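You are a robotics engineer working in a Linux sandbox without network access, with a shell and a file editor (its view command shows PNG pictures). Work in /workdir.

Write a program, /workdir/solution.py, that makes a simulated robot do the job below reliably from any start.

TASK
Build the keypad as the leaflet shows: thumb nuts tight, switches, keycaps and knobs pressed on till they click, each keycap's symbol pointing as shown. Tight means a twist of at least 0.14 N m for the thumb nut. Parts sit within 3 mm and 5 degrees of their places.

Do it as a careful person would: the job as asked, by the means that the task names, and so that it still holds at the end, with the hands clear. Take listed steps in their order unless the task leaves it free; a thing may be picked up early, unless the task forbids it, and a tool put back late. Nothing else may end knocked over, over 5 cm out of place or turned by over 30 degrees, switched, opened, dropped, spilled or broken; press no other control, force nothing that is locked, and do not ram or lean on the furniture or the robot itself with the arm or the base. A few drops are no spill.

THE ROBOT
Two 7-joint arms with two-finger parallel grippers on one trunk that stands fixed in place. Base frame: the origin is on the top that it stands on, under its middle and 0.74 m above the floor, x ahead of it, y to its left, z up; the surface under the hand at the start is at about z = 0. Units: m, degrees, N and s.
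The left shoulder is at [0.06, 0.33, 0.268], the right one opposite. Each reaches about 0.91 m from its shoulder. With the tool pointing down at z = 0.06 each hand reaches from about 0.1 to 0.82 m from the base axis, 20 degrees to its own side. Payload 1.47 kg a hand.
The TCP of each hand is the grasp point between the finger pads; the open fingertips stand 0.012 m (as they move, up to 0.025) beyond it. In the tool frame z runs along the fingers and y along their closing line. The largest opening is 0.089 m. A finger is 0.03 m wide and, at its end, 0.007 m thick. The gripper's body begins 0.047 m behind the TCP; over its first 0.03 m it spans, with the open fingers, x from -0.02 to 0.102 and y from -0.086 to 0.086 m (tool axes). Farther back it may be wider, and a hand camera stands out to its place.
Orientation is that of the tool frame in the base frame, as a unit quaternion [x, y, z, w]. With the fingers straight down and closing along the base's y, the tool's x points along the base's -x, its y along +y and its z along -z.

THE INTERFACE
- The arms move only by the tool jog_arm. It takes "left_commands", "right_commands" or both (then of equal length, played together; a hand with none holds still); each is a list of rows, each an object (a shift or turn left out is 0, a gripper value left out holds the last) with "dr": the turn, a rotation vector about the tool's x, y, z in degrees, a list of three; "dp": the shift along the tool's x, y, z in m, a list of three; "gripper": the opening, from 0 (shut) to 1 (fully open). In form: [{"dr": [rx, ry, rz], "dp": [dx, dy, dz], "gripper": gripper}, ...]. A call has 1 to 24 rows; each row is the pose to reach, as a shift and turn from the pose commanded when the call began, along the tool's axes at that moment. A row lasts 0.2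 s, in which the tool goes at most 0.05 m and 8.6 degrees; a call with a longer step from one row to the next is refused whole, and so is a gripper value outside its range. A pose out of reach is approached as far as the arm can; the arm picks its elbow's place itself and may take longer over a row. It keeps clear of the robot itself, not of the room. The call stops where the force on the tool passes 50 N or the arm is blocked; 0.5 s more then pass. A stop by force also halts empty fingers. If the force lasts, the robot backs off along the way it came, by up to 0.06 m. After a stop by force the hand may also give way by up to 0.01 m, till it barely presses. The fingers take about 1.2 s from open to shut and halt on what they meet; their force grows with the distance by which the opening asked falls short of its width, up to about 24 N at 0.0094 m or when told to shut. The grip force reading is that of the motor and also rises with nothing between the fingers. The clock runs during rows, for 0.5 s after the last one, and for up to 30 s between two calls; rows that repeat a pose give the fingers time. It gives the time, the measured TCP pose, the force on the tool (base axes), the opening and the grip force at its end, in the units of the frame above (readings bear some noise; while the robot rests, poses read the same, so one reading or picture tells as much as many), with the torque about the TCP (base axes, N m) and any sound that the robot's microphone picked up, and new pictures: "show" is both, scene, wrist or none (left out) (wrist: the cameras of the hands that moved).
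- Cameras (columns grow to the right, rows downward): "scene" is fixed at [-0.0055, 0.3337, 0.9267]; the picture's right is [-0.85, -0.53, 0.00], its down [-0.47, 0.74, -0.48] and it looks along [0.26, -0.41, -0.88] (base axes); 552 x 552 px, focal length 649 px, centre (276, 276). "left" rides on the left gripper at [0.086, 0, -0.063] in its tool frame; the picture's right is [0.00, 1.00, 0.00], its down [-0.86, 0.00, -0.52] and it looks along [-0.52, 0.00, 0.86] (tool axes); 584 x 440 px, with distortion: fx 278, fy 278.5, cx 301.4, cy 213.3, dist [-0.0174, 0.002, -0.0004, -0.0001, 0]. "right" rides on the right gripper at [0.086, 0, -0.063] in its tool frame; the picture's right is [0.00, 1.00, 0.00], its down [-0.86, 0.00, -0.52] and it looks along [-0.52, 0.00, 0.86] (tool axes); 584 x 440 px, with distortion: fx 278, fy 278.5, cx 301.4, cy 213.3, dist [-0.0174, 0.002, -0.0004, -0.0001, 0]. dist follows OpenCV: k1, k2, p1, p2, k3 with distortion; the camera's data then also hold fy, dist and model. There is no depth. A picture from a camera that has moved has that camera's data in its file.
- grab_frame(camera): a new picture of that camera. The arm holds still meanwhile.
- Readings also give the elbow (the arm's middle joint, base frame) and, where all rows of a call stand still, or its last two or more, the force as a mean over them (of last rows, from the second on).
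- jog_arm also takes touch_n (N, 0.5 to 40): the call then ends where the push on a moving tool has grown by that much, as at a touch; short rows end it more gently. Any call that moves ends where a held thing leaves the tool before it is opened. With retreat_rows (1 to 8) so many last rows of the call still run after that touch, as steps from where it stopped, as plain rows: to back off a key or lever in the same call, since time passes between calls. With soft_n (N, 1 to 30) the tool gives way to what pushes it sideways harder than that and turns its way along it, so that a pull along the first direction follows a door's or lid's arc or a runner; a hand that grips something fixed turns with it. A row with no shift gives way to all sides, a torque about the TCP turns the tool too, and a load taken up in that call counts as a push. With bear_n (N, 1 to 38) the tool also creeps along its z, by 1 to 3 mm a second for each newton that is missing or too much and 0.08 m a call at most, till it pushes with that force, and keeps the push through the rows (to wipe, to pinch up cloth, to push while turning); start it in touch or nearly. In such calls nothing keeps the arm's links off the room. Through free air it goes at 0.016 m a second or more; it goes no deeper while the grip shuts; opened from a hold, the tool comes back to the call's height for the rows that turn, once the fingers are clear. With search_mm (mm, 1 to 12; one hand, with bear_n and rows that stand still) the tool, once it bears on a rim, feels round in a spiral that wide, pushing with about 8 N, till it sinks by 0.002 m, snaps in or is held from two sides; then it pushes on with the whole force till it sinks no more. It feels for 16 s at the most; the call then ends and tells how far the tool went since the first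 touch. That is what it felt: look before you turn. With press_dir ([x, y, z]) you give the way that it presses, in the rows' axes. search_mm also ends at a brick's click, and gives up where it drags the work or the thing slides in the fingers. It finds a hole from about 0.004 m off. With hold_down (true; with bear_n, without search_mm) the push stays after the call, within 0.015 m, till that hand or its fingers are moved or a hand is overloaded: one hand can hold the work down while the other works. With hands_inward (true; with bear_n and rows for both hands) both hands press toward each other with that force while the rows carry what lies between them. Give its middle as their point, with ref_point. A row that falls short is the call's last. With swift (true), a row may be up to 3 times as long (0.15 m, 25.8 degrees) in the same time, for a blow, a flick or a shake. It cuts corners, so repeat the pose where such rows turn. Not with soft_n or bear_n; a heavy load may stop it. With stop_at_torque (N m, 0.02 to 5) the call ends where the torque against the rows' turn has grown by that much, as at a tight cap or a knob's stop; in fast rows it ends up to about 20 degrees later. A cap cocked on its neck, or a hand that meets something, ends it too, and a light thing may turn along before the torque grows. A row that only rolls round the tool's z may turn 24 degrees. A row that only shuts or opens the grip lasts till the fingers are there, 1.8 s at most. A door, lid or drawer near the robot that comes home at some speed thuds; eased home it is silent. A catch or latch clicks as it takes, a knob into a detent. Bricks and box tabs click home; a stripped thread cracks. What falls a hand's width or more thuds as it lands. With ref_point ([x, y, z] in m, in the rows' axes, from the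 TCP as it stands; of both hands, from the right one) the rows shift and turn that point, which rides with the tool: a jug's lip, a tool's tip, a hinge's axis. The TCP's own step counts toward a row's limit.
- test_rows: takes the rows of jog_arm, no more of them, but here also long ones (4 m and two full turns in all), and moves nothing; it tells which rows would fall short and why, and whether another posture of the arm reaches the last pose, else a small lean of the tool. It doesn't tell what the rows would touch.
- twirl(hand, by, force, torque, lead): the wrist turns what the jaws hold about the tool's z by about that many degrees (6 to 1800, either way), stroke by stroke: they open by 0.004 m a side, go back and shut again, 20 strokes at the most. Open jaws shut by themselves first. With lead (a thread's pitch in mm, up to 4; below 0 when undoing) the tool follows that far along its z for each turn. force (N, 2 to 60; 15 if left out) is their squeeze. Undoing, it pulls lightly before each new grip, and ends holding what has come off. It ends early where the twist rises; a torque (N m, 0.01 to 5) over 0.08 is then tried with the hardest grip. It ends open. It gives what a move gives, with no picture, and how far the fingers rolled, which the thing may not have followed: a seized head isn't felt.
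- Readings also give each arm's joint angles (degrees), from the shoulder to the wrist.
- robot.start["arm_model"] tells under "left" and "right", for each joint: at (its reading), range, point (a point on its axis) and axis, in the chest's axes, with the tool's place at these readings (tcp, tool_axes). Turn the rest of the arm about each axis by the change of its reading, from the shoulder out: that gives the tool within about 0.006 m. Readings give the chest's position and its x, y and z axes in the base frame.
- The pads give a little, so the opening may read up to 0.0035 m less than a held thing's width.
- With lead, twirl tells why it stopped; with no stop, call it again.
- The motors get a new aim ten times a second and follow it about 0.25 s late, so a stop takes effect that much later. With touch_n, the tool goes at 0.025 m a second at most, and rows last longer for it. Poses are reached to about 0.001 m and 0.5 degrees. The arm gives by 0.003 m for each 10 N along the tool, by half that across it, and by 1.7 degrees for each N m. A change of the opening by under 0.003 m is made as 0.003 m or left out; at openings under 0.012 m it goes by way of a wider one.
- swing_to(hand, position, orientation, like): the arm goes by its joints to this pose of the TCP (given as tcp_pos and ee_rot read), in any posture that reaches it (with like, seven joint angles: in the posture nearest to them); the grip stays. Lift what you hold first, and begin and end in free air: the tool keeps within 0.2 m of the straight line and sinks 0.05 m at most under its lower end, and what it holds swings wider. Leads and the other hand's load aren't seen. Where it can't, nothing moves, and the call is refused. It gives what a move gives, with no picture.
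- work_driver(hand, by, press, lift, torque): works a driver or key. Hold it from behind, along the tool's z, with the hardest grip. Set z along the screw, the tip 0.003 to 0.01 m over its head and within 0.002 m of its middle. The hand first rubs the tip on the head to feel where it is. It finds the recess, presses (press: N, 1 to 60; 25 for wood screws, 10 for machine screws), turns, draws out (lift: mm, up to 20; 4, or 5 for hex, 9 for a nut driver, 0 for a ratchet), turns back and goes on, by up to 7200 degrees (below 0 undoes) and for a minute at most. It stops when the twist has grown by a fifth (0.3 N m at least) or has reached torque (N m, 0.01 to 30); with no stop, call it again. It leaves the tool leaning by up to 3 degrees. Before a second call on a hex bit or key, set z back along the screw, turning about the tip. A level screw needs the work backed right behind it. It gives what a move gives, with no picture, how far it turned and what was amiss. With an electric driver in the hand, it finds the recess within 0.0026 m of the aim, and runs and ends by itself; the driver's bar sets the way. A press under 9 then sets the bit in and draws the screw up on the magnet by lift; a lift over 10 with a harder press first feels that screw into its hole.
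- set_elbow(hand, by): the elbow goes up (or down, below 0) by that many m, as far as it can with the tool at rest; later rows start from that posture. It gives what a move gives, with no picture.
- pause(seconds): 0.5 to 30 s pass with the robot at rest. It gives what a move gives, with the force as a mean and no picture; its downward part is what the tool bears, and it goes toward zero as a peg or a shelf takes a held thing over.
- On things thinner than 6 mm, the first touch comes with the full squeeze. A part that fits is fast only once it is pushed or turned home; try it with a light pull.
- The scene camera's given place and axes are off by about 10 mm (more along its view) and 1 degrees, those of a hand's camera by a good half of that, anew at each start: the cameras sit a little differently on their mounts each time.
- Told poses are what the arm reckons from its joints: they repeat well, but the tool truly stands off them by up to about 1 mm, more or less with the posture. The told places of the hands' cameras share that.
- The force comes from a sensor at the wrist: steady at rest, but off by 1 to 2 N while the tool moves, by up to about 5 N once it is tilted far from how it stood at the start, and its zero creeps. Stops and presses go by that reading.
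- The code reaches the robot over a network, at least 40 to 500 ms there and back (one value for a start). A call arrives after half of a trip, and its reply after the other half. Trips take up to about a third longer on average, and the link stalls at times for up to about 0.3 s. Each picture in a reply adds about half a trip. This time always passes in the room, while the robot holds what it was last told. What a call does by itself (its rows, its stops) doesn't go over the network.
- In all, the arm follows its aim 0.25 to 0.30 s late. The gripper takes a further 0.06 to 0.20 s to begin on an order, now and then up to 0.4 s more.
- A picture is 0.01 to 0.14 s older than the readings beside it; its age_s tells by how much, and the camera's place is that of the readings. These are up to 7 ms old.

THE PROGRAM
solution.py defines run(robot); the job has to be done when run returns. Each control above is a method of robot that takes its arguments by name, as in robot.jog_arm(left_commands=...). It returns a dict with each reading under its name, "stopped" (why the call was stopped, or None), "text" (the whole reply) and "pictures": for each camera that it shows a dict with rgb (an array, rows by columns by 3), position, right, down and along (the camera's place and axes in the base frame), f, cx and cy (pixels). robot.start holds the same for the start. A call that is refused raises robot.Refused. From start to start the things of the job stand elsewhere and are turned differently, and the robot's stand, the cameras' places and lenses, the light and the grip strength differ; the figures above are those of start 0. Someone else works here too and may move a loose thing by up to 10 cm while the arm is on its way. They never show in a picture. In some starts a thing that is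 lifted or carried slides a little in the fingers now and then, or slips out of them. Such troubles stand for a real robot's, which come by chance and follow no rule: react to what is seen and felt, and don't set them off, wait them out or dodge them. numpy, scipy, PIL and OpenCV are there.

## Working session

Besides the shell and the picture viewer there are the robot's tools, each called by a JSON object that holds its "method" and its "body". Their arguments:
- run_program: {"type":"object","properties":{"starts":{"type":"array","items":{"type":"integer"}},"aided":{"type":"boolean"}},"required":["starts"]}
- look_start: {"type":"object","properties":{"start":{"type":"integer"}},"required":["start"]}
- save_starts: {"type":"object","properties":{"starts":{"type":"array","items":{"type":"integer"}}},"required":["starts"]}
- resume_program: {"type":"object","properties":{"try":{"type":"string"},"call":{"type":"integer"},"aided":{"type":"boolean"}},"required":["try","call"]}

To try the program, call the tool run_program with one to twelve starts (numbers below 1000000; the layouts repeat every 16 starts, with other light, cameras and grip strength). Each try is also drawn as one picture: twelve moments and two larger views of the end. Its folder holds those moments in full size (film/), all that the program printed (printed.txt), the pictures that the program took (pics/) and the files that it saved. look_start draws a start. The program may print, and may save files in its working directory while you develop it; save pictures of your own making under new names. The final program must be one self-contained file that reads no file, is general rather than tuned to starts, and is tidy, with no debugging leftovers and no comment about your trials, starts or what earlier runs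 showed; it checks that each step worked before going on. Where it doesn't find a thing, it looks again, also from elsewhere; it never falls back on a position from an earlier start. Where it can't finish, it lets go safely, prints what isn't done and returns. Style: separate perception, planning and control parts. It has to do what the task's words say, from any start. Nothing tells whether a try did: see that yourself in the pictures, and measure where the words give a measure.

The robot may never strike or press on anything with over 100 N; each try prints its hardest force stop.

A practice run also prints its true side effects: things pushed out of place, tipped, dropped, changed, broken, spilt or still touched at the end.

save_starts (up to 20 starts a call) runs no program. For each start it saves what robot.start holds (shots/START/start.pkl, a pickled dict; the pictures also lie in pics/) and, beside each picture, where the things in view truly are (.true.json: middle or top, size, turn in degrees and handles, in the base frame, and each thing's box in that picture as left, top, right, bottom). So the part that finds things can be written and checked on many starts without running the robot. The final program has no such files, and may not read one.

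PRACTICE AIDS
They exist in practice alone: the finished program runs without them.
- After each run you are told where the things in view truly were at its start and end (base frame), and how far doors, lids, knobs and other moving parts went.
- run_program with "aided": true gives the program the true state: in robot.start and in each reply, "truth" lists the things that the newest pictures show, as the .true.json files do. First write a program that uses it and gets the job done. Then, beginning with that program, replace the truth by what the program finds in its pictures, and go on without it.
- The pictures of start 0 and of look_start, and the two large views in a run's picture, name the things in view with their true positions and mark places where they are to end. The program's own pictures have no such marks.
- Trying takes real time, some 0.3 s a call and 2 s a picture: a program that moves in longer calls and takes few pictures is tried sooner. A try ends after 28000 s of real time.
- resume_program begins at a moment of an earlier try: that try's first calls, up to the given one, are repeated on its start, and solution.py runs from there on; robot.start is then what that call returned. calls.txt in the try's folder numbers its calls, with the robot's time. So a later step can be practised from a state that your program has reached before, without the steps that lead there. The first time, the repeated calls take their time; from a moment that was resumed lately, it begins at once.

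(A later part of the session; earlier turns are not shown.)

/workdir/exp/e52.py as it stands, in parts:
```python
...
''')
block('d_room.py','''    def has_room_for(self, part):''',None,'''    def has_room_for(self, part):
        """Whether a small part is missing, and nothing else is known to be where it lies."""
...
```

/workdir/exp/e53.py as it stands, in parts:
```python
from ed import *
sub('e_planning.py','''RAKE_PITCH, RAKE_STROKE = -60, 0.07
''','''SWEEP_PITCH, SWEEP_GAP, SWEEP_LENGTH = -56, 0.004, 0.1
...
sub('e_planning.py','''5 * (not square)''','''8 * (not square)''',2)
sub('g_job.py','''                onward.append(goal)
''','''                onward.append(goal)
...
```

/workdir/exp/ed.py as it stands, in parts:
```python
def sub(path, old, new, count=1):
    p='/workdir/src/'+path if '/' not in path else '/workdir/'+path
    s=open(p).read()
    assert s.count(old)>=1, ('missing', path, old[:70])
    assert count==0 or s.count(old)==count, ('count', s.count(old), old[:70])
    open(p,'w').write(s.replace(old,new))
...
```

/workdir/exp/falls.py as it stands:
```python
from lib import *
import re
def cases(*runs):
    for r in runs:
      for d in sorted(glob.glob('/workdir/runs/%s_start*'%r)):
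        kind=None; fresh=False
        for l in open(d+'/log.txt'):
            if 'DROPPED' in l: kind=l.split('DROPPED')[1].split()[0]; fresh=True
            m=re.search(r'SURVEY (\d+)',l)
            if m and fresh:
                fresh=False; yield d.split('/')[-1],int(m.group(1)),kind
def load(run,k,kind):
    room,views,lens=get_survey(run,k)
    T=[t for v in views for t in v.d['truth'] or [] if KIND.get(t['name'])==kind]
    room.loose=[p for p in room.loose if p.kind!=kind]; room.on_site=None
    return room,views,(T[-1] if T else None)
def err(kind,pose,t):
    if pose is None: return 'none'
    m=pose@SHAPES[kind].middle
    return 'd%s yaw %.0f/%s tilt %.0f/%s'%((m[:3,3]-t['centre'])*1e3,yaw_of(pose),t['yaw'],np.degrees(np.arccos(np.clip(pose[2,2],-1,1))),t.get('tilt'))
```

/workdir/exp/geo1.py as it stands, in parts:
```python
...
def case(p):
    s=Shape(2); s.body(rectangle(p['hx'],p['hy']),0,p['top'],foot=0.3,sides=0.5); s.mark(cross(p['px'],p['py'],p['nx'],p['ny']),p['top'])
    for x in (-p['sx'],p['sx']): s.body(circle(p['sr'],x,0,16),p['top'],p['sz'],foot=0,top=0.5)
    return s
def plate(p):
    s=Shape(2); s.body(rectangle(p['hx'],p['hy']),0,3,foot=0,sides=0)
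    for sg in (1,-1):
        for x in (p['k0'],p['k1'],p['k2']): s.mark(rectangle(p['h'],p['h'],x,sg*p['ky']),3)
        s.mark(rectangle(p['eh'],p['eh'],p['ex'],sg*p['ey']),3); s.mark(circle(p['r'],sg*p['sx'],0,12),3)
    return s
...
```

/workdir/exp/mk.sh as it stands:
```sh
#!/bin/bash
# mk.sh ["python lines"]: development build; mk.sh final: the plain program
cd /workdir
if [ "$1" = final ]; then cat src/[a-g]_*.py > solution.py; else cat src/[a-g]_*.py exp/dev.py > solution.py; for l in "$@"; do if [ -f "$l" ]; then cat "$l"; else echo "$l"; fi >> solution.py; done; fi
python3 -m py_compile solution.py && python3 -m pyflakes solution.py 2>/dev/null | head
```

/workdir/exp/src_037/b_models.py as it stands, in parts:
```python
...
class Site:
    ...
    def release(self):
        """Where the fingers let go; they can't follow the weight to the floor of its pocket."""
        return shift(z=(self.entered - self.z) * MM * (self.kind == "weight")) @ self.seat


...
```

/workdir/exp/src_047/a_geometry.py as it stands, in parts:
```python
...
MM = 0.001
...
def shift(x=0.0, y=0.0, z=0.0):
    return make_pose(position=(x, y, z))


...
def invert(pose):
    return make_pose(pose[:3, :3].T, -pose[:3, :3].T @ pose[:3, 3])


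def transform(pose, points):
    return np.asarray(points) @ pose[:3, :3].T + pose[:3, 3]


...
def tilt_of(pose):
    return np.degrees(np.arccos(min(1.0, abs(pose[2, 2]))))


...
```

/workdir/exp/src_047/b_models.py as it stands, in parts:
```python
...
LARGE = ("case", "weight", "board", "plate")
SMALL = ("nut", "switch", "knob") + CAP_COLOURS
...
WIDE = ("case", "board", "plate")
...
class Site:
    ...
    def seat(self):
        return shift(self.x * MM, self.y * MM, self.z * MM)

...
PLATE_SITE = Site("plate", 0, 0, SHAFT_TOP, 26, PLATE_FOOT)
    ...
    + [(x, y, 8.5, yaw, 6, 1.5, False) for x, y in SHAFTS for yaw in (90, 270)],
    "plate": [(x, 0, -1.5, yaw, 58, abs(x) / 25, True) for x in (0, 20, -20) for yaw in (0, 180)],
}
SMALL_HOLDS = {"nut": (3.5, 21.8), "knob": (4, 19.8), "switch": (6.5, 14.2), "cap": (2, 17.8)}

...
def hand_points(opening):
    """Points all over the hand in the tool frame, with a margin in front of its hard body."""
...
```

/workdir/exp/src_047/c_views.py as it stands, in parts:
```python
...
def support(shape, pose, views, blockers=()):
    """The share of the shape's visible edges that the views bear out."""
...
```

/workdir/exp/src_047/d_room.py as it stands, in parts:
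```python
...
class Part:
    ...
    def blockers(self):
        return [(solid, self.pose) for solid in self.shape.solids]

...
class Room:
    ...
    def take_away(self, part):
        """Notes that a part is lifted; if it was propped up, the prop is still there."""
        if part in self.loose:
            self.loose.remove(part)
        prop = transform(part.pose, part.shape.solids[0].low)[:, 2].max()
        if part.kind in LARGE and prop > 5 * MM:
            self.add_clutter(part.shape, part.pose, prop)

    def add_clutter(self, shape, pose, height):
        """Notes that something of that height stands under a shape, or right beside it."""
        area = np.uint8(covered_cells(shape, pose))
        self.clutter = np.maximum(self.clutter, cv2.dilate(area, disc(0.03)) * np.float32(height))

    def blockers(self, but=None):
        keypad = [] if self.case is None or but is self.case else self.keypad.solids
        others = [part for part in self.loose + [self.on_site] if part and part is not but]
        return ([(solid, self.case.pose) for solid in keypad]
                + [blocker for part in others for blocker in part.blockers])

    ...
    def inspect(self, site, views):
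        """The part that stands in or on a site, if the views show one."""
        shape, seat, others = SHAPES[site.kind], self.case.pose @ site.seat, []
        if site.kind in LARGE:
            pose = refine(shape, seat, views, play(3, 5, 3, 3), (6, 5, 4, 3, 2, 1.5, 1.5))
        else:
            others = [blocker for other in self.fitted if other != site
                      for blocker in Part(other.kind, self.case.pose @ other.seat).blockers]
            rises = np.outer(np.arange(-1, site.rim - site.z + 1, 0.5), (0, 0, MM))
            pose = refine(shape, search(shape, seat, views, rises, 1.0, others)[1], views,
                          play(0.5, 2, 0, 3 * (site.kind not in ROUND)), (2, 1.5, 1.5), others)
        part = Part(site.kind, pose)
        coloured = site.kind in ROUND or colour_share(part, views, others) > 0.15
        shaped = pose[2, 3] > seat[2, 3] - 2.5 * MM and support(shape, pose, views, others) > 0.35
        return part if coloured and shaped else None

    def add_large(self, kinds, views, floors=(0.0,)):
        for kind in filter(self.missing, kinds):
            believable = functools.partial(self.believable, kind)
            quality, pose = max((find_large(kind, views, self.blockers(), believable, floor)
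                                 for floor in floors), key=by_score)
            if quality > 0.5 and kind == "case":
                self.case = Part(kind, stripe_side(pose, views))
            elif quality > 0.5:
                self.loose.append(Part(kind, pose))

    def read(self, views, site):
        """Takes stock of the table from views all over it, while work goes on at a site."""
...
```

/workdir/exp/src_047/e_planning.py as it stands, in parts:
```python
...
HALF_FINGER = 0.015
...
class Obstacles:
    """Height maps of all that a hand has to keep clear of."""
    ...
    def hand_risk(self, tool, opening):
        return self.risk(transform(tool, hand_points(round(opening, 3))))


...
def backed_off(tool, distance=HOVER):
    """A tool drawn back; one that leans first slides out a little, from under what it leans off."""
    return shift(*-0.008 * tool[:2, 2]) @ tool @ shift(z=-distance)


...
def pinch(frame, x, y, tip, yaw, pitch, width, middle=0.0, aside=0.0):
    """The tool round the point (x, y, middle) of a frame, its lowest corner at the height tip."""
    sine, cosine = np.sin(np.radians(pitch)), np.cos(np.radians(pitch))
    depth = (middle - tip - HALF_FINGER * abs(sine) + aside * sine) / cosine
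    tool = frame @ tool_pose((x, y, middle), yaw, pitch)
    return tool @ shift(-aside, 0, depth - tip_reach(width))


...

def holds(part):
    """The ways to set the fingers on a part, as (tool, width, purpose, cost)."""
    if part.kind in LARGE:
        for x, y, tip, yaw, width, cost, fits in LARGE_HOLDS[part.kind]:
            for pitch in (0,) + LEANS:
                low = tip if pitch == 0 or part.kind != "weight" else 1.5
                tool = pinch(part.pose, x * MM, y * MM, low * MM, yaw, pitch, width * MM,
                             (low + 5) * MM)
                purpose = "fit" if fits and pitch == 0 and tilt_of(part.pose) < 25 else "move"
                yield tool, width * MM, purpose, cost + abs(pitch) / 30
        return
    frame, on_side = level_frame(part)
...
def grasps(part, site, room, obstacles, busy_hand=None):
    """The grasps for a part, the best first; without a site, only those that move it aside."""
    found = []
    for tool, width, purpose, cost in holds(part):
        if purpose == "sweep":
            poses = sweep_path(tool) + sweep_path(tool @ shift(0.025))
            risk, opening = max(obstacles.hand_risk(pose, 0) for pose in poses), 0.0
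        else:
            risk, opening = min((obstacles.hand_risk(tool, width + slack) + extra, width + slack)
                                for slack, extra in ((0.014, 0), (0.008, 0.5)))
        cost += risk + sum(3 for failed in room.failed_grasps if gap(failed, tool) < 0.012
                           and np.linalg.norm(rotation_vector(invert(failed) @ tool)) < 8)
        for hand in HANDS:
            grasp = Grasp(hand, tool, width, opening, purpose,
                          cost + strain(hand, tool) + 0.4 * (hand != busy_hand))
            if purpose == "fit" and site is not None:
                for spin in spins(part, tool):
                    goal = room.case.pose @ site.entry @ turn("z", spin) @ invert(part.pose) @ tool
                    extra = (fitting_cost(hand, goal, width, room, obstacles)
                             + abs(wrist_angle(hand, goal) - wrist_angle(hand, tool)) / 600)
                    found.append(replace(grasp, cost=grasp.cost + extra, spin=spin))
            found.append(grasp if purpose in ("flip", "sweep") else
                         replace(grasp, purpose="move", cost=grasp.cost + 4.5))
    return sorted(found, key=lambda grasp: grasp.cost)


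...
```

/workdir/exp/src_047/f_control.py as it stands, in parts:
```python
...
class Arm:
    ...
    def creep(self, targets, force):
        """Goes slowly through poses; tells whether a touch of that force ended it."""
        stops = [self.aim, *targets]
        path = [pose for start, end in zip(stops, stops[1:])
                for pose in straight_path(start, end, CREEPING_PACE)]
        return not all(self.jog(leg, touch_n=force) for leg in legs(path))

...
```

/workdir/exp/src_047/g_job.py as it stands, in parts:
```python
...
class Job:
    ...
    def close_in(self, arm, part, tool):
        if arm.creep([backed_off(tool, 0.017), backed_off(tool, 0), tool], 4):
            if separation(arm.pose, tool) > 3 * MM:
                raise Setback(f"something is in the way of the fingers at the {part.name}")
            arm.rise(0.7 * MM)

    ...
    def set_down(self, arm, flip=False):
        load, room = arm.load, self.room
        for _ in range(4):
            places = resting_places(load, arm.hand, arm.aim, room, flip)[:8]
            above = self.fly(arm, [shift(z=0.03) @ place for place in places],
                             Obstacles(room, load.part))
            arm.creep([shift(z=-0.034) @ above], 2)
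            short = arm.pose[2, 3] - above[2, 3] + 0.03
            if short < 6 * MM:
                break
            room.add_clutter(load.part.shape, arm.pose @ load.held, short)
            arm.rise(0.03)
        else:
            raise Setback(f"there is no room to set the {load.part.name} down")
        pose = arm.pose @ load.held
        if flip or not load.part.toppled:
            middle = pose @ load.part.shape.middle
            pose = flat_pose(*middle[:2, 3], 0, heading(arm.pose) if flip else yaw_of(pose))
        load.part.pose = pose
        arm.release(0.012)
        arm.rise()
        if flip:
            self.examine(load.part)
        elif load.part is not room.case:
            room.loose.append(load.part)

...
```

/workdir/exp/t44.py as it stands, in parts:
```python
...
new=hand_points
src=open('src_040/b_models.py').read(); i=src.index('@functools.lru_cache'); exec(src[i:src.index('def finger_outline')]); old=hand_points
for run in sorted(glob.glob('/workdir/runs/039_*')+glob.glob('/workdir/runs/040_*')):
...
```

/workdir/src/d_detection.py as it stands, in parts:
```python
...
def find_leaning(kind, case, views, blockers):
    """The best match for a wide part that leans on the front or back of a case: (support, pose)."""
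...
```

```bash
cd /workdir/exp && cat > e91.py <<'E'
from ed import *
sub('d_room.py','''        shaped = pose[2, 3] > seat[2, 3] - 2.5 * MM and support(shape, pose, views, others) > 0.35
        return part if coloured and shaped else None
''','''        shaped = support(shape, pose, views, others) > (0.6 if site.kind in WIDE else 0.35)
        return part if coloured and shaped and pose[2, 3] > seat[2, 3] - 2.5 * MM else None
''')
sub('d_room.py','''                                 for floor in floors), key=by_score)
''','''                                 for floor in floors), key=by_score)
            if quality < 0.65 and self.fitted and kind in WIDE:
                leaning = find_leaning(kind, self.case.pose, views, self.blockers())
                quality, pose = max((quality, pose), leaning, key=by_score)
''')
sub('d_room.py','''            self.add_clutter(part.shape, part.pose, prop)
''','''            self.add_clutter(part.shape, part.pose, min(prop, 0.018))
''')
sub('b_models.py','''    "plate": [(x, 0, -1.5, yaw, 58, abs(x) / 25, True) for x in (0, 20, -20) for yaw in (0, 180)],
''','''    "plate": [(x, 0, -1.5, yaw, 58, abs(x) / 25, abs(x) < 30)
              for x in (0, 20, -20, 50, -50, 80, -80) for yaw in (0, 180)],
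''')
sub('b_models.py','''SMALL_HOLDS = {''','''WEBS, WEB_WIDTH = tuple((x, y) for x in (-10, -38) for y in (18, -18)), 14
SMALL_HOLDS = {''')
sub('e_planning.py','''def holds(part):
''','''def web_pinches(plate):
    """Ways to pinch the plate between two key holes, with a corner of a finger in each."""
    for (x, y), yaw, pitch in itertools.product(WEBS, (90, 270), (-40, -50)):
        tool = pinch(plate.pose, x * MM, y * MM, -2 * MM, yaw, pitch, WEB_WIDTH * MM, -2 * MM,
                     -HALF_FINGER)
        yield tool, WEB_WIDTH * MM, "move", 3 + abs(x) / 30 + tilt_of(tool) / 30


def holds(part):
''')
sub('e_planning.py','''    if part.kind in LARGE:
        for x, y, tip, yaw, width, cost, fits''','''    if part.kind == "plate":
        yield from web_pinches(part)
    if part.kind in LARGE:
        for x, y, tip, yaw, width, cost, fits''')
sub('e_planning.py','''            risk, opening = min((obstacles.hand_risk(tool, width + slack) + extra, width + slack)
                                for slack, extra in ((0.014, 0), (0.008, 0.5)))
''','''            in_holes = part.kind == "plate" and width == WEB_WIDTH * MM
            slacks = ((0.006, 0),) if in_holes else ((0.014, 0), (0.008, 0.5))
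            risk, opening = min((obstacles.hand_risk(tool, width + slack) + extra, width + slack)
                                for slack, extra in slacks)
        if part.kind in LARGE:  # The fingertips go deeper as they close.
            shut = transform(tool, hand_points(round(width, 3)))
            risk = max(risk, obstacles.risk(shut)) + 4 * max(-shut[:, 2].min() / MM - 1.6, 0)
''')
sub('g_job.py','''        if arm.creep([backed_off(tool, 0.017), backed_off(tool, 0), tool], 4):
''','''        sidle = [backed_off(tool, 0.017), backed_off(tool, 0)]
        if arm.creep([*(sidle if part.kind in SMALL else [tool @ shift(z=-0.017)]), tool], 4):
''')
sub('g_job.py','''        load.part.pose = pose
        arm.release(0.012)
''','''        load.part.pose = pose
        arm.release(0.007 if load.part.kind == "plate" else 0.012)
''')
E
python3 e91.py; cat > t94.py <<'E'
from falls import *
for run,k,kind in cases('051'):
    room,views,t=load(run,k,kind); site=PLATE_SITE
    t0=time.time(); room.read(views,site)
    P=[p for p in room.loose if p.kind==kind]
    print(run,k,'on_site',room.on_site is not None,err(kind,P[0].pose if P else None,t),'%.0fs'%(time.time()-t0))
    if P:
        G=grasps(P[0],None,room,Obstacles(room,P[0]))
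        for g in G[:3]: print('    ',g.hand,g.purpose,'w %.0f'%(g.width*1e3),'cost %.1f'%g.cost,'tilt %.0f'%tilt_of(g.tool),transform(invert(P[0].pose),g.tool[:3,3])*1e3)
E
python3 t94.py
```

```text
051_start65 3 on_site False d[0.02 0.06 1.12] yaw -90/-90.0 tilt 27/26 25s
     left move w 14 cost 9.6 tilt 13 [-38.   -13.32  26.92]
     right move w 14 cost 9.6 tilt 13 [-38.   -13.32  26.92]
     right move w 14 cost 10.0 tilt 23 [-38.    -8.37  25.67]
051_start67 2 on_site False d[ 0.14 -0.03 -1.03] yaw -83/-83.0 tilt 27/28 38s
     right move w 14 cost 8.7 tilt 13 [-10.   -13.32  26.92]
     left move w 14 cost 8.7 tilt 13 [-10.   -13.32  26.92]
     right move w 14 cost 9.0 tilt 23 [-10.    -8.37  25.67]
051_start68 2 on_site False d[-0.25  0.19  0.66] yaw -99/-99.0 tilt 27/27 19s
     left move w 14 cost 8.7 tilt 13 [-10.   -13.32  26.92]
     right move w 14 cost 8.7 tilt 13 [-10.   -13.32  26.92]
     left move w 14 cost 9.0 tilt 23 [-10.    -8.37  25.67]
051_start71 2 on_site False d[-0.3   0.09  0.2 ] yaw -88/-88.0 tilt 10/10 17s
     left move w 14 cost 9.2 tilt 30 [-10.    13.32  26.92]
     right move w 14 cost 9.2 tilt 30 [-10.    13.32  26.92]
     left move w 14 cost 9.2 tilt 30 [-10.   -22.68  26.92]
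051_start73 3 on_site False d[-1.93  0.82  0.41] yaw -96/-96.0 tilt 46/48 35s
     left move w 14 cost 8.4 tilt 4 [-10.   -27.63  25.67]
     left move w 14 cost 8.4 tilt 6 [-10.   -22.68  26.92]
     right move w 14 cost 8.9 tilt 4 [-10.   -27.63  25.67]
051_start74 2 on_site False d[-0.37  0.57  0.06] yaw -84/-84.0 tilt 27/28 26s
     left move w 58 cost 5.0 tilt 27 [ 0.    0.   19.93]
     right move w 58 cost 5.3 tilt 31 [-4.06  0.   22.59]
     left move w 58 cost 5.3 tilt 31 [-4.06  0.   22.59]
051_start76 2 on_site False d[-0.01 -0.28  1.47] yaw -91/-91.0 tilt 12/12 19s
     left move w 58 cost 7.7 tilt 12 [-50.    -0.    19.93]
     left move w 58 cost 7.7 tilt 12 [-50.    -0.    19.93]
     right move w 58 cost 7.9 tilt 12 [-50.    -0.    19.93]
051_start79 3 on_site False d[ 0.5  -0.9   1.02] yaw -83/-83.0 tilt 16/16 14s
     right move w 58 cost 5.3 tilt 16 [ 4.06  0.   22.59]
     left move w 58 cost 5.3 tilt 16 [ 4.06  0.   22.59]
     right move w 58 cost 5.3 tilt 16 [ 4.06  0.   22.59]
051_start79 5 on_site False d[ 0.62 -0.99  0.93] yaw -93/-93.0 tilt 14/14 19s
     left move w 58 cost 4.9 tilt 14 [ 0.    0.   19.93]
     left move w 58 cost 4.9 tilt 14 [ 0.    0.   19.93]
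     right move w 58 cost 5.2 tilt 14 [ 0.    0.   19.93]
```

```bash
cd /workdir && exp/mk.sh ATTEMPTS=4 exp/x_fall.py "FALLS=4"
```

```text
(no output)
```

{"method": "run_program", "body": {"starts": [65,67,68,73,74], "aided": true}}

```text
start 65: the program ran to its end; ended at 1302 s after 826 calls; force stops 0; side effects: none; picture: runs/052_start65/film.png
truly, at the start (base frame, m): keypad case middle [0.349, -0.055, 0.017], turned -90.0 degrees; brass weight middle [0.136, 0.133, 0.005], turned 129.0 degrees; circuit board middle [0.35, 0.186, 0.01], turned 32.0 degrees; switch plate middle [0.452, -0.149, 0.016], turned -91.0 degrees; thumb nut middle [0.171, -0.182, 0.007], turned -31.0 degrees; thumb nut middle [0.115, -0.184, 0.007], turned 94.0 degrees; key switch middle [0.209, -0.004, 0.008], turned 88.0 degrees; key switch middle [0.089, 0.206, 0.008], turned 60.0 degrees; key switch middle [0.122, -0.139, 0.008], turned -74.0 degrees; key switch middle [0.162, 0.023, 0.008], turned 57.0 degrees; key switch middle [0.206, 0.093, 0.008], turned -30.0 degrees; red keycap middle [0.074, -0.185, 0.006], turned 25.0 degrees; green keycap middle [0.236, 0.054, 0.006], turned 71.0 degrees; yellow keycap middle [0.354, -0.345, 0.006], turned 15.0 degrees; white keycap middle [0.205, -0.055, 0.006], turned 165.0 degrees; blue keycap middle [0.242, -0.233, 0.006], turned 148.0 degrees
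truly, at the end (base frame, m): keypad case middle [0.349, -0.055, 0.017], turned -90.0 degrees; circuit board middle [0.349, -0.056, 0.03], turned -90.0 degrees; switch plate middle [0.349, -0.055, 0.025], turned -90.0 degrees; thumb nut middle [0.171, -0.182, 0.007], turned -31.0 degrees; thumb nut middle [0.115, -0.184, 0.007], turned 94.0 degrees; key switch middle [0.209, -0.004, 0.008], turned 88.0 degrees; key switch middle [0.085, -0.001, 0.008], turned 20.0 degrees; key switch middle [0.089, 0.206, 0.008], turned 60.0 degrees; key switch middle [0.122, -0.139, 0.008], turned -74.0 degrees; key switch middle [0.162, 0.023, 0.008], turned 57.0 degrees; key switch middle [0.206, 0.093, 0.008], turned -30.0 degrees; red keycap middle [0.074, -0.185, 0.006], turned 25.0 degrees; green keycap middle [0.236, 0.054, 0.006], turned 71.0 degrees; yellow keycap middle [0.354, -0.345, 0.006], turned 15.0 degrees; white keycap middle [0.205, -0.055, 0.006], turned 165.0 degrees; blue keycap middle [0.242, -0.233, 0.006], turned 148.0 degrees
Trying again, as the plate slipped out of the fingers.
Trying again, as the plate slipped out of the fingers.
Trying again, as the plate slipped out of the fingers.
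Trying again, as the plate isn't where it was.
The keypad is built.

start 67: the program ran to its end; ended at 1249 s after 750 calls; force stops 0; side effects: none; picture: runs/052_start67/film.png
truly, at the start (base frame, m): keypad case middle [0.328, -0.062, 0.017], turned -83.0 degrees; brass weight middle [0.363, 0.132, 0.005], turned -98.0 degrees; circuit board middle [0.162, -0.097, 0.02], turned 121.0 degrees; switch plate middle [0.435, -0.155, 0.016], turned -90.0 degrees; thumb nut middle [0.176, 0.088, 0.007], turned -139.0 degrees; thumb nut middle [0.033, -0.12, 0.007], turned -38.0 degrees; key switch middle [0.497, 0.09, 0.008], turned 96.0 degrees; key switch middle [0.242, 0.159, 0.008], turned 134.0 degrees; key switch middle [0.353, 0.233, 0.008], turned 104.0 degrees; key switch middle [0.242, 0.059, 0.008], turned 127.0 degrees; key switch middle [0.294, 0.093, 0.008], turned -44.0 degrees; key switch middle [0.247, 0.206, 0.008], turned -115.0 degrees; red keycap middle [0.356, -0.303, 0.006], turned -161.0 degrees; green keycap middle [0.217, -0.062, 0.006], turned -112.0 degrees; yellow keycap middle [0.358, -0.347, 0.006], turned -4.0 degrees; white keycap middle [0.276, -0.269, 0.006], turned 81.0 degrees
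truly, at the end (base frame, m): keypad case middle [0.344, -0.061, 0.017], turned -84.0 degrees; circuit board middle [0.344, -0.06, 0.03], turned -84.0 degrees; switch plate middle [0.345, -0.06, 0.025], turned -84.0 degrees; thumb nut middle [0.176, 0.088, 0.007], turned -139.0 degrees; thumb nut middle [0.033, -0.12, 0.007], turned -38.0 degrees; key switch middle [0.497, 0.09, 0.008], turned 96.0 degrees; key switch middle [0.242, 0.159, 0.008], turned 134.0 degrees; key switch middle [0.353, 0.233, 0.008], turned 104.0 degrees; key switch middle [0.242, 0.059, 0.008], turned 127.0 degrees; key switch middle [0.294, 0.093, 0.008], turned -44.0 degrees; key switch middle [0.247, 0.206, 0.008], turned -115.0 degrees; red keycap middle [0.356, -0.303, 0.006], turned -161.0 degrees; green keycap middle [0.217, -0.062, 0.006], turned -112.0 degrees; yellow keycap middle [0.358, -0.347, 0.006], turned -4.0 degrees; white keycap middle [0.276, -0.269, 0.006], turned 81.0 degrees; blue keycap middle [0.173, -0.095, 0.006], turned 170.0 degrees
Trying again, as the weight didn't lie flat in its place.
Trying again, as the plate slipped out of the fingers.
The keypad is built.

start 68: the program ran to its end; ended at 1066 s after 711 calls; force stops 0; side effects: none; picture: runs/052_start68/film.png
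truly, at the start (base frame, m): keypad case middle [0.276, 0.072, 0.017], turned -99.0 degrees; brass weight middle [0.292, 0.356, 0.005], turned 164.0 degrees; circuit board middle [0.331, 0.259, 0.017], turned -14.0 degrees; switch plate middle [0.443, -0.039, 0.016], turned -94.0 degrees; thumb nut middle [0.234, -0.143, 0.007], turned 38.0 degrees; thumb nut middle [0.089, -0.126, 0.007], turned 27.0 degrees; key switch middle [0.135, 0.228, 0.008], turned -10.0 degrees; key switch middle [0.366, 0.046, 0.008], turned 75.0 degrees; key switch middle [0.124, 0.181, 0.008], turned -103.0 degrees; key switch middle [0.079, 0.148, 0.008], turned -80.0 degrees; key switch middle [0.12, 0.116, 0.008], turned 92.0 degrees; key switch middle [0.376, 0.146, 0.008], turned 106.0 degrees; red keycap middle [0.229, -0.059, 0.006], turned 44.0 degrees; green keycap middle [0.153, -0.135, 0.006], turned 175.0 degrees; yellow keycap middle [0.286, -0.082, 0.006], turned -21.0 degrees; blue keycap middle [0.354, -0.125, 0.006], turned -48.0 degrees
truly, at the end (base frame, m): keypad case middle [0.249, 0.075, 0.017], turned -104.0 degrees; circuit board middle [0.25, 0.074, 0.03], turned -104.0 degrees; switch plate middle [0.25, 0.075, 0.025], turned -104.0 degrees; thumb nut middle [0.234, -0.143, 0.007], turned 38.0 degrees; thumb nut middle [0.089, -0.126, 0.007], turned 27.0 degrees; key switch middle [0.38, 0.034, 0.008], turned 6.0 degrees; key switch middle [0.124, 0.181, 0.008], turned -103.0 degrees; key switch middle [0.079, 0.148, 0.008], turned -80.0 degrees; key switch middle [0.12, 0.116, 0.008], turned 92.0 degrees; key switch middle [0.323, 0.16, 0.008], turned 131.0 degrees; red keycap middle [0.229, -0.059, 0.006], turned 44.0 degrees; green keycap middle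 [0.153, -0.135, 0.006], turned 175.0 degrees; yellow keycap middle [0.286, -0.082, 0.006], turned -21.0 degrees; white keycap middle [0.179, -0.214, 0.006], turned -68.0 degrees; blue keycap middle [0.354, -0.125, 0.006], turned -48.0 degrees; dial knob middle [0.3, -0.125, 0.008], turned 91.0 degrees
Trying again, as the board slipped out of the fingers.
Trying again, as the plate slipped out of the fingers.
Trying again, as the fingers didn't close on the plate.
The keypad is built.

start 73: the program ran to its end; ended at 1127 s after 673 calls; force stops 0; side effects: none; picture: runs/052_start73/film.png
truly, at the start (base frame, m): keypad case middle [0.284, 0.161, 0.017], turned -96.0 degrees; brass weight middle [0.307, 0.379, 0.005], turned -99.0 degrees; circuit board middle [0.426, 0.347, 0.022], turned 88.0 degrees; switch plate middle [0.428, 0.029, 0.016], turned -90.0 degrees; thumb nut middle [0.2, 0.052, 0.007], turned 162.0 degrees; thumb nut middle [0.361, 0.157, 0.007], turned -49.0 degrees; key switch middle [0.216, 0.33, 0.008], turned -109.0 degrees; key switch middle [0.13, 0.237, 0.008], turned 34.0 degrees; key switch middle [0.308, 0.304, 0.008], turned -176.0 degrees; key switch middle [0.356, 0.377, 0.008], turned 123.0 degrees; key switch middle [0.203, 0.387, 0.008], turned -97.0 degrees; red keycap middle [0.133, 0.001, 0.006], turned 103.0 degrees; green keycap middle [0.205, 0.118, 0.006], turned -37.0 degrees; yellow keycap middle [0.289, -0.004, 0.006], turned 167.0 degrees; white keycap middle [0.332, -0.122, 0.006], turned -82.0 degrees; blue keycap middle [0.491, 0.169, 0.006], turned -75.0 degrees
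truly, at the end (base frame, m): keypad case middle [0.271, 0.161, 0.017], turned -103.0 degrees; circuit board middle [0.271, 0.161, 0.03], turned -103.0 degrees; switch plate middle [0.271, 0.161, 0.025], turned -104.0 degrees; thumb nut middle [0.196, 0.048, 0.007], turned 158.0 degrees; thumb nut middle [0.353, 0.157, 0.007], turned -51.0 degrees; key switch middle [0.216, 0.33, 0.008], turned -109.0 degrees; key switch middle [0.13, 0.237, 0.008], turned 34.0 degrees; key switch middle [0.147, 0.475, 0.008], turned 65.0 degrees; key switch middle [0.308, 0.304, 0.008], turned -176.0 degrees; key switch middle [0.356, 0.377, 0.008], turned 123.0 degrees; key switch middle [0.203, 0.387, 0.008], turned -97.0 degrees; red keycap middle [0.133, 0.001, 0.006], turned 103.0 degrees; green keycap middle [0.205, 0.118, 0.006], turned -38.0 degrees; yellow keycap middle [0.291, -0.006, 0.006], turned 166.0 degrees; white keycap middle [0.332, -0.122, 0.006], turned -82.0 degrees; blue keycap middle [0.491, 0.169, 0.006], turned -75.0 degrees
Trying again, as the fingers didn't close on the plate.
Trying again, as the plate slipped out of the fingers.
The keypad is built.

start 74: the program ran to its end; ended at 1368 s after 874 calls; force stops 0; side effects: none; picture: runs/052_start74/film.png
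truly, at the start (base frame, m): keypad case middle [0.304, -0.13, 0.017], turned -89.0 degrees; brass weight middle [0.341, 0.097, 0.005], turned 5.0 degrees; circuit board middle [0.161, 0.061, 0.01], turned -126.0 degrees; switch plate middle [0.435, -0.205, 0.016], turned -90.0 degrees; thumb nut middle [0.219, -0.315, 0.007], turned -77.0 degrees; thumb nut middle [0.197, -0.083, 0.007], turned -127.0 degrees; key switch middle [0.306, -0.304, 0.008], turned -48.0 degrees; key switch middle [0.374, -0.072, 0.008], turned -44.0 degrees; key switch middle [0.264, 0.062, 0.008], turned -88.0 degrees; key switch middle [0.104, 0.198, 0.008], turned 161.0 degrees; key switch middle [0.267, 0.152, 0.008], turned 1.0 degrees; red keycap middle [0.433, -0.404, 0.006], turned 35.0 degrees; green keycap middle [0.145, -0.195, 0.006], turned 129.0 degrees; yellow keycap middle [0.358, -0.34, 0.006], turned -61.0 degrees; blue keycap middle [0.107, -0.061, 0.006], turned 154.0 degrees; purple keycap middle [0.366, -0.212, 0.006], turned -155.0 degrees
truly, at the end (base frame, m): keypad case middle [0.367, -0.115, 0.017], turned -98.0 degrees; circuit board middle [0.367, -0.114, 0.03], turned -98.0 degrees; switch plate middle [0.367, -0.114, 0.025], turned -98.0 degrees; thumb nut middle [0.219, -0.319, 0.007], turned -78.0 degrees; thumb nut middle [0.197, -0.083, 0.007], turned -127.0 degrees; key switch middle [0.306, -0.304, 0.008], turned -48.0 degrees; key switch middle [0.417, -0.075, 0.008], turned -47.0 degrees; key switch middle [0.332, 0.067, 0.008], turned 3.0 degrees; key switch middle [0.314, 0.006, 0.008], turned 113.0 degrees; key switch middle [0.104, 0.198, 0.008], turned 161.0 degrees; key switch middle [0.267, 0.152, 0.008], turned 1.0 degrees; red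 keycap middle [0.433, -0.404, 0.006], turned 35.0 degrees; green keycap middle [0.145, -0.195, 0.006], turned 129.0 degrees; yellow keycap middle [0.358, -0.34, 0.006], turned -61.0 degrees; white keycap middle [0.199, -0.406, 0.006], turned 21.0 degrees; blue keycap middle [0.107, -0.061, 0.006], turned 154.0 degrees
Trying again, as the board isn't where it was.
Trying again, as the plate slipped out of the fingers.
Trying again, as the fingers didn't close on the plate.
Trying again, as the plate slipped out of the fingers.
Trying again, as the plate slipped out of the fingers.
The keypad is built.
```

```bash
cd /workdir; for s in 65 67 68 73 74; do echo == $s; grep -h "DROPPED\|RECOVERED\|CHOOSE plate\|SETBACK\|SET DOWN\|WAS ON\|SURVEY" runs/052_start$s/log.txt | sed -e 's/cpu.*case/case/' -e 's/missing.*odd/odd/' -e 's/array//g' | cut -c1-170 | awk '/DROPPED/{f=1} f'; done | head -230
```

```text
== 65
[302 474s v76] DROPPED plate [-63. -30.  67.  26.] [(([-53.43, -67.38,   2.36]), -91.0, 0)]
[364 568s v95] SURVEY 4 case [348.68 -56.     0.1  -89.76] odd []
[366 573s v95] CHOOSE plate [282.03  -3.11  -0.48 -91.04] right move cost 10.6 head -91 wrist 207 tilt 24 open 72 spin 0 span 0.493
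[378 591s v98] SETBACK the plate slipped out of the fingers
[430 650s v114] SURVEY 5 case [349.13 -56.02   0.01 -89.72] odd []
[435 680s v114] CHOOSE plate [286.07  23.48  -0.12 -93.64] left move cost 7.5 head -94 wrist 313 tilt 24 open 72 spin 0 span 0.206
[450 703s v117] SET DOWN plate [ 336.49  170.15    0.      0.      0.   -135.07] 
[452 704s v117] CHOOSE plate [ 336.49  170.15    0.   -135.07] left fit cost 0.3 head -135 wrist 255 tilt 0 open 72 spin 0 span 0.243
[462 718s v120] RECOVERED plate
[467 723s v121] DROPPED plate [ -6. -47.  54.   4.] [(([ -2.27, -52.12,  12.99]), -90.0, 24)]
[518 782s v137] SURVEY 6 case [349.6  -55.71  -0.82 -89.88] odd [('plate', ([297.71, -54.05,  12.08,  -0.02, -24.28, -89.88]))]
[523 812s v137] CHOOSE plate [297.71 -54.05  12.08 -89.88] right move cost 8.7 head 0 wrist 308 tilt 26 open 20 spin 0 span 0.363
[539 843s v140] SET DOWN plate [ 275.95  194.13    0.      0.      0.   -165.01] 
[547 857s v140] CHOOSE plate [ 275.95  194.13    0.   -165.01] left fit cost 0.7 head -165 wrist 227 tilt 0 open 72 spin 0 span 0.179
[553 866s v142] SETBACK the plate isn't where it was
[609 933s v158] SURVEY 7 case [348.98 -56.02  -0.54 -89.8 ] odd []
[611 960s v158] CHOOSE plate [ 239.5   153.55    0.28 -165.71] right fit cost 0.5 head -166 wrist 125 tilt 0 open 72 spin 0 span 0.440
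[621 975s v161] RECOVERED plate
[626 981s v162] DROPPED plate [22. 18. 84. 19.] [(([17.11, 37.96, 23.54]), -62.0, 19)]
[680 1043s v178] SURVEY 8 case [348.73 -55.55  -1.01 -90.08] odd [('plate', ([385.97, -73.66,  21.02,  -1.49,  17.96, -61.77]))]
[685 1073s v178] CHOOSE plate [385.97 -73.66  21.02 -61.77] left move cost 5.7 head 120 wrist 170 tilt 33 open 72 spin 0 span 0.342
[700 1102s v181] SET DOWN plate [ 360.8   194.71    0.      0.      0.   -120.06] 
[705 1107s v181] CHOOSE plate [ 360.8   194.71    0.   -120.06] left fit cost 0.3 head -120 wrist 264 tilt 0 open 72 spin 0 span 0.254
[716 1125s v184] RECOVERED plate
[721 1130s v185] DROPPED plate [ 2. 48. 54.  1.] [(([ 3.39, 50.28, 15.01]), -90.0, 25)]
[781 1226s v204] SURVEY 9 case [348.8  -55.55  -0.86 -90.03] odd [('plate', ([399.13, -58.94,  11.51,  -0.13,  24.67, -89.87]))]
[783 1234s v204] CHOOSE plate [399.13 -58.94  11.51 -89.87] right move cost 8.7 head -180 wrist 142 tilt 25 open 20 spin 0 span 0.307
[798 1262s v207] SET DOWN plate [277.16 170.73   0.     0.     0.   -60.1 ] 
[803 1271s v207] CHOOSE plate [277.16 170.73   0.   -60.1 ] right fit cost 0.5 head -60 wrist 233 tilt 0 open 72 spin 0 span 0.470
== 67
[286 476s v71] DROPPED plate [ 51. -37.  76.   1.] [(([ 44.25, -48.64,  13.74]), -83.0, 26)]
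[347 579s v90] SURVEY 4 case [327.94 -61.8    0.53 -82.18] odd [('plate', ([ 286.58, -113.12,   13.17,    3.24,  -25.69,  -82.68]))]
[352 588s v90] CHOOSE plate [ 286.58 -113.12   13.17  -82.68] left move cost 8.5 head 7 wrist 72 tilt 14 open 20 spin 0 span 0.426
[367 615s v93] SET DOWN plate [492.73 266.97   0.     0.     0.     0.14] 
[372 621s v93] CHOOSE plate [492.73 266.97   0.     0.14] left fit cost 0.2 head -180 wrist 188 tilt 0 open 72 spin 0 span 0.361
[382 636s v96] RECOVERED plate
[387 645s v97] DROPPED plate [ 5. 44. 54.  3.] [(([ 3.62, 47.  , 21.47]), -81.0, 13)]
[438 707s v113] SURVEY 5 case [328.02 -61.91   0.34 -82.4 ] odd [('plate', ([374.85, -58.95,  20.84,  -2.91,  12.79, -81.46]))]
[443 730s v113] CHOOSE plate [374.85 -58.95  20.84 -81.46] right move cost 4.6 head -82 wrist 238 tilt 13 open 72 spin 0 span 0.396
[459 760s v116] SET DOWN plate [180.34  26.65   0.     0.     0.   -30.12] 
[461 762s v116] CHOOSE plate [180.34  26.65   0.   -30.12] right fit cost 0.1 head -30 wrist 259 tilt 0 open 72 spin 0 span 0.300
[471 775s v119] RECOVERED plate
[476 780s v120] DROPPED plate [-16. -53.  76.  18.] [(([-11.49, -64.07,   1.66]), -80.0, 0)]
[538 882s v139] SURVEY 6 case [328.   -61.88   0.3  -82.29] odd []
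[540 886s v139] CHOOSE plate [262.79 -59.07   0.21 -79.76] right move cost 10.0 head 10 wrist 314 tilt 40 open 20 spin 0 span 0.398
[553 913s v142] SETBACK the plate slipped out of the fingers
[605 976s v158] SURVEY 7 case [343.49 -60.47   0.7  -84.09] odd []
[610 1008s v158] CHOOSE plate [280.6  -58.29   0.8  -85.29] left move cost 9.2 head -175 wrist 247 tilt 40 open 20 spin 0 span 0.323
[626 1037s v161] SET DOWN plate [516.62 289.33   0.     0.     0.     0.13] 
[628 1039s v161] CHOOSE plate [516.62 289.33   0.     0.13] left fit cost 0.2 head -180 wrist 185 tilt 0 open 72 spin 0 span 0.382
[638 1055s v164] RECOVERED plate
[643 1064s v165] DROPPED plate [ -1. -39.  54.   0.] [(([  2.5 , -49.01,  13.3 ]), -84.0, 26)]
[703 1166s v184] SURVEY 8 case [343.96 -60.21   0.96 -83.97] odd [('plate', ([295.76, -68.  ,  12.86,   2.64, -25.92, -83.85]))]
[705 1170s v184] CHOOSE plate [295.76 -68.    12.86 -83.85] right move cost 8.3 head 6 wrist 314 tilt 14 open 20 spin 0 span 0.312
[720 1199s v187] SET DOWN plate [324.36 157.83   0.     0.     0.   105.07] 
[725 1208s v187] CHOOSE plate [324.36 157.83   0.   105.07] right fit cost 0.8 head -75 wrist 224 tilt 0 open 72 spin 0 span 0.479
== 68
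[264 404s v67] DROPPED plate [12. -7. 76. -2.] [(([11.3 , -7.21, 38.69]), -102.0, 2)]
[324 496s v86] SURVEY 4 case [276.82  71.09   0.31 -98.64] odd [('plate', ([ 268.53,   61.05,   38.46,   -1.63,    0.68, -102.61]))]
[326 502s v86] CHOOSE plate [ 268.53   61.05   38.46 -102.61] right move cost 4.5 head -103 wrist 195 tilt 2 open 72 spin 0 span 0.377
[341 528s v89] SET DOWN plate [ 480.34 -249.71    0.      0.      0.    149.99] 
[343 530s v89] CHOOSE plate [ 480.34 -249.71    0.    149.99] right fit cost 0.1 head 150 wrist 139 tilt 0 open 72 spin 0 span 0.352
[353 541s v92] RECOVERED plate
[358 550s v93] DROPPED plate [ -4.  60.  75. -10.] [(([-1.41, 69.76, 11.69]), -107.0, 21)]
[418 630s v112] SURVEY 5 case [276.11  70.66  -0.15 -98.63] odd [('plate', ([ 345.34,   61.97,   10.74,    6.  ,   19.37, -106.63]))]
[420 636s v112] CHOOSE plate [ 345.34   61.97   10.74 -106.63] left fit cost 7.6 head 73 wrist 114 tilt 20 open 66 spin 0 span 0.398
[429 648s v114] SETBACK the fingers didn't close on the plate
[481 703s v130] SURVEY 6 case [ 266.76   73.1    -0.07 -101.18] odd [('plate', ([ 325.87,   64.21,    7.51,    4.82,   -0.97, -101.15]))]
[486 727s v130] CHOOSE plate [ 325.87   64.21    7.51 -101.15] right move cost 9.2 head 169 wrist 114 tilt 40 open 20 spin 0 span 0.360
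[501 753s v133] SET DOWN plate [ 359.37 -214.83    0.      0.      0.    179.78] 
[503 755s v133] CHOOSE plate [ 359.37 -214.83    0.    179.78] right fit cost 0.1 head 180 wrist 159 tilt 0 open 72 spin 0 span 0.245
[513 770s v136] RECOVERED plate
[518 775s v137] DROPPED plate [ 6. 20. 54. -4.] [(([ 8.34, 20.24, 20.07]), -110.0, 29)]
[581 874s v156] SURVEY 7 case [ 249.35   75.05    0.22 -103.93] odd [('plate', ([ 283.98,   61.45,   18.42,    6.91,   27.33, -110.38]))]
[583 880s v156] CHOOSE plate [ 283.98   61.45   18.42 -110.38] left move cost 4.5 head -112 wrist 297 tilt 28 open 72 spin 0 span 0.390
[598 908s v159] SET DOWN plate [300.43 289.93   0.     0.     0.   -44.84] 
[600 910s v159] CHOOSE plate [300.43 289.93   0.   -44.84] left fit cost 0.0 head -45 wrist 325 tilt 0 open 72 spin 0 span 0.168
[610 922s v162] RECOVERED plate
[615 928s v163] DROPPED plate [17. 68. 64. 22.] [(([11.43, 74.6 , 13.78]), -88.0, 9)]
[666 984s v179] SURVEY 8 case [ 249.32   74.82    0.27 -104.  ] odd [('plate', ([318.08,  46.21,  12.34,   4.78,   7.36, -87.64]))]
[668 1004s v179] CHOOSE plate [318.08  46.21  12.34 -87.64] right move cost 4.9 head -87 wrist 218 tilt 19 open 72 spin 0 span 0.344
[686 1036s v182] SET DOWN plate [ 362.21 -213.13    0.      0.      0.   -179.71] 
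[688 1037s v182] CHOOSE plate [ 362.21 -213.13    0.   -179.71] right fit cost 0.1 head -180 wrist 159 tilt 0 open 72 spin 0 span 0.248
== 73
[123 208s v29] DROPPED plate [ 80. -39.  78.   8.] [(([ 91.99, -50.88,  15.18]), -58.0, 29)]
[186 313s v48] SURVEY 2 case [284.84 160.56   0.01 -96.47] odd [('plate', ([223.68,  75.65,  13.3 ,  14.71, -23.2 , -57.81]))]
[188 318s v48] CHOOSE plate [223.68  75.65  13.3  -57.81] right move cost 9.3 head 32 wrist 318 tilt 13 open 20 spin 0 span 0.409
[205 354s v51] SET DOWN plate [ 192.25 -118.33    0.      0.      0.     -0.05] 
[207 357s v51] CHOOSE plate [ 192.25 -118.33    0.     -0.05] right fit cost 0.6 head -0 wrist 302 tilt 0 open 72 spin 0 span 0.174
[218 380s v54] RECOVERED plate
[223 386s v55] DROPPED plate [-7. 45. 54. -3.] [(([-9.95, 48.35, 20.99]), -96.0, 13)]
[283 478s v74] SURVEY 3 case [284.18 160.67   0.13 -96.4 ] odd [('plate', ([333.61, 164.49,  20.08,   0.31,  12.93, -96.14]))]
[285 483s v74] CHOOSE plate [333.61 164.49  20.08 -96.14] left move cost 4.5 head -96 wrist 294 tilt 13 open 72 spin 0 span 0.300
[295 504s v76] SETBACK the fingers didn't close on the plate
[347 567s v92] SURVEY 4 case [283.83 160.47  -0.27 -96.49] odd [('plate', ([327.84, 163.71,  19.07,   1.59,  11.76, -88.83]))]
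[351 594s v92] CHOOSE plate [327.84 163.71  19.07 -88.83] left move cost 4.9 head 92 wrist 123 tilt 12 open 72 spin 0 span 0.293
[366 622s v95] SET DOWN plate [ 180.08 -106.89    0.      0.      0.   -134.97] 
[368 623s v95] CHOOSE plate [ 180.08 -106.89    0.   -134.97] left fit cost 0.0 head -135 wrist 300 tilt 0 open 72 spin 0 span 0.377
[378 642s v98] RECOVERED plate
[383 647s v99] DROPPED plate [ 5. 51. 54. -2.] [(([ 8.45, 62.53, 14.27]), -97.0, 7)]
[434 709s v115] SURVEY 5 case [283.8  160.86   1.   -96.41] odd [('plate', ([344.69, 145.4 ,  12.41,   6.32,  -2.6 , -97.25]))]
[436 727s v115] CHOOSE plate [344.69 145.4   12.41 -97.25] right move cost 9.5 head 173 wrist 115 tilt 42 open 20 spin 0 span 0.427
[451 754s v118] SET DOWN plate [ 192.93 -117.32    0.      0.      0.   -150.26] 
[458 766s v118] CHOOSE plate [ 192.93 -117.32    0.   -150.26] left fit cost 0.5 head -150 wrist 283 tilt 0 open 72 spin 0 span 0.391
[468 784s v121] RECOVERED plate
[470 787s v121] SETBACK the plate slipped out of the fingers
[535 892s v140] SURVEY 6 case [ 270.36  160.83   -0.4  -103.51] odd [('plate', ([ 247.76,    4.18,   12.88,    8.16,   -0.94, -131.05]))]
[539 902s v140] CHOOSE plate [ 247.76    4.18   12.88 -131.05] left move cost 5.3 head -130 wrist 290 tilt 19 open 72 spin 0 span 0.357
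[554 932s v143] SET DOWN plate [ 408.76 -130.63    0.      0.      0.    135.2 ] 
[556 933s v143] CHOOSE plate [ 408.76 -130.63    0.    135.2 ] left fit cost 0.8 head 135 wrist 188 tilt 0 open 72 spin 0 span 0.502
[566 947s v146] RECOVERED plate
[571 954s v147] DROPPED plate [-44. -37.  63. -30.] [(([-45.07, -40.  ,  21.4 ]), -127.0, 17)]
[625 1022s v163] SURVEY 7 case [ 270.52  160.66    0.04 -103.75] odd [('plate', ([ 242.74,  213.86,   20.16,   -3.63,  -16.17, -126.65]))]
[629 1050s v163] CHOOSE plate [ 242.74  213.86   20.16 -126.65] left move cost 6.1 head -128 wrist 269 tilt 45 open 72 spin 0 span 0.164
[645 1087s v166] SET DOWN plate [179.32 -94.27   0.     0.     0.   180.  ] 
[650 1094s v166] CHOOSE plate [179.32 -94.27   0.   180.  ] left fit cost 0.1 head 180 wrist 254 tilt 0 open 72 spin 0 span 0.365
== 74
[183 307s v46] DROPPED plate [ 54. -62.  83.  -0.] [(([ 52.52, -63.38,   1.86]), -88.0, 0)]
[234 370s v62] SURVEY 3 case [ 302.98 -129.45   -0.03  -89.1 ] odd []
[241 397s v62] CHOOSE plate [ 241.09 -183.06    0.39  -87.89] right move cost 8.8 head -88 wrist 252 tilt 58 open 72 spin 0 span 0.199
[259 422s v65] SETBACK the plate slipped out of the fingers
[350 564s v93] SURVEY 4 case [ 369.18 -114.14   -0.36  -95.26] odd []
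[352 569s v93] CHOOSE plate [ 302.85  -19.98   -0.19 -126.59] right fit cost 1.2 head -127 wrist 182 tilt 0 open 72 spin 0 span 0.298
[362 584s v96] RECOVERED plate
[367 588s v97] DROPPED plate [10. 33. 54. -0.] [(([13.78, 45.28, 23.36]), -84.0, 14)]
[418 647s v113] SURVEY 5 case [ 369.37 -114.62   -0.12  -95.38] odd [('plate', ([ 411.25, -131.56,   22.34,    0.29,   13.58,  -84.55]))]
[422 669s v113] CHOOSE plate [ 411.25 -131.56   22.34  -84.55] right move cost 4.9 head -84 wrist 247 tilt 14 open 72 spin 0 span 0.385
[431 684s v115] SETBACK the fingers didn't close on the plate
[483 742s v131] SURVEY 6 case [ 365.41 -114.5     0.31  -97.55] odd [('plate', ([ 408.4 , -132.12,   20.34,    1.63,    9.26,  -83.57]))]
[487 778s v131] CHOOSE plate [ 408.4  -132.12   20.34  -83.57] right move cost 5.3 head -83 wrist 247 tilt 13 open 72 spin 0 span 0.383
[499 799s v134] SETBACK the plate slipped out of the fingers
[571 906s v156] SURVEY 7 case [ 365.86 -114.67    0.47  -97.43] odd []
[576 918s v156] CHOOSE plate [ 252.34 -158.55    0.96  -99.22] right fit cost 0.0 head -99 wrist 219 tilt 0 open 72 spin 0 span 0.182
[586 932s v159] RECOVERED plate
[591 936s v160] DROPPED plate [ -4. -33.  54.  -1.] [(([ -2.36, -33.44,  19.53]), -94.0, 32)]
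[642 996s v176] SURVEY 8 case [ 366.31 -114.7    -0.14  -97.68] odd [('plate', ([ 333.05, -107.51,   19.22,   -4.53,  -31.55,  -94.04]))]
[647 1027s v176] CHOOSE plate [ 333.05 -107.51   19.22  -94.04] left move cost 4.6 head 87 wrist 146 tilt 32 open 72 spin 0 span 0.367
[664 1059s v179] SET DOWN plate [180.32  61.31   0.     0.     0.   -75.02] 
[668 1064s v179] CHOOSE plate [180.32  61.31   0.   -75.02] right fit cost 0.4 head -75 wrist 212 tilt 0 open 72 spin 0 span 0.333
[678 1082s v182] RECOVERED plate
[683 1087s v183] DROPPED plate [ 20. -57.  55. -24.] [(([ 14.97, -63.89,  15.14]), -113.0, 13)]
[735 1144s v199] SURVEY 9 case [ 366.3  -113.58    0.84  -97.84] odd [('plate', ([ 300.8 , -120.39,   14.16,   -0.35,  -12.04, -113.61]))]
[737 1160s v199] CHOOSE plate [ 300.8  -120.39   14.16 -113.61] left move cost 6.8 head -115 wrist 310 tilt 31 open 72 spin 0 span 0.510
[752 1188s v202] SET DOWN plate [ 180.35  121.16    0.      0.      0.   -105.21] 
[754 1189s v202] CHOOSE plate [ 180.35  121.16    0.   -105.21] left fit cost 0.4 head 75 wrist 135 tilt 0 open 72 spin 0 span 0.165
[766 1209s v205] SETBACK the plate slipped out of the fingers
[848 1330s v230] SURVEY 10 case [ 366.24 -113.52   -0.16  -97.8 ] odd []
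[850 1335s v230] CHOOSE plate [ 240.92   45.66   -0.11 -103.88] right fit cost 0.1 head -104 wrist 192 tilt 0 open 72 spin 0 span 0.341
```

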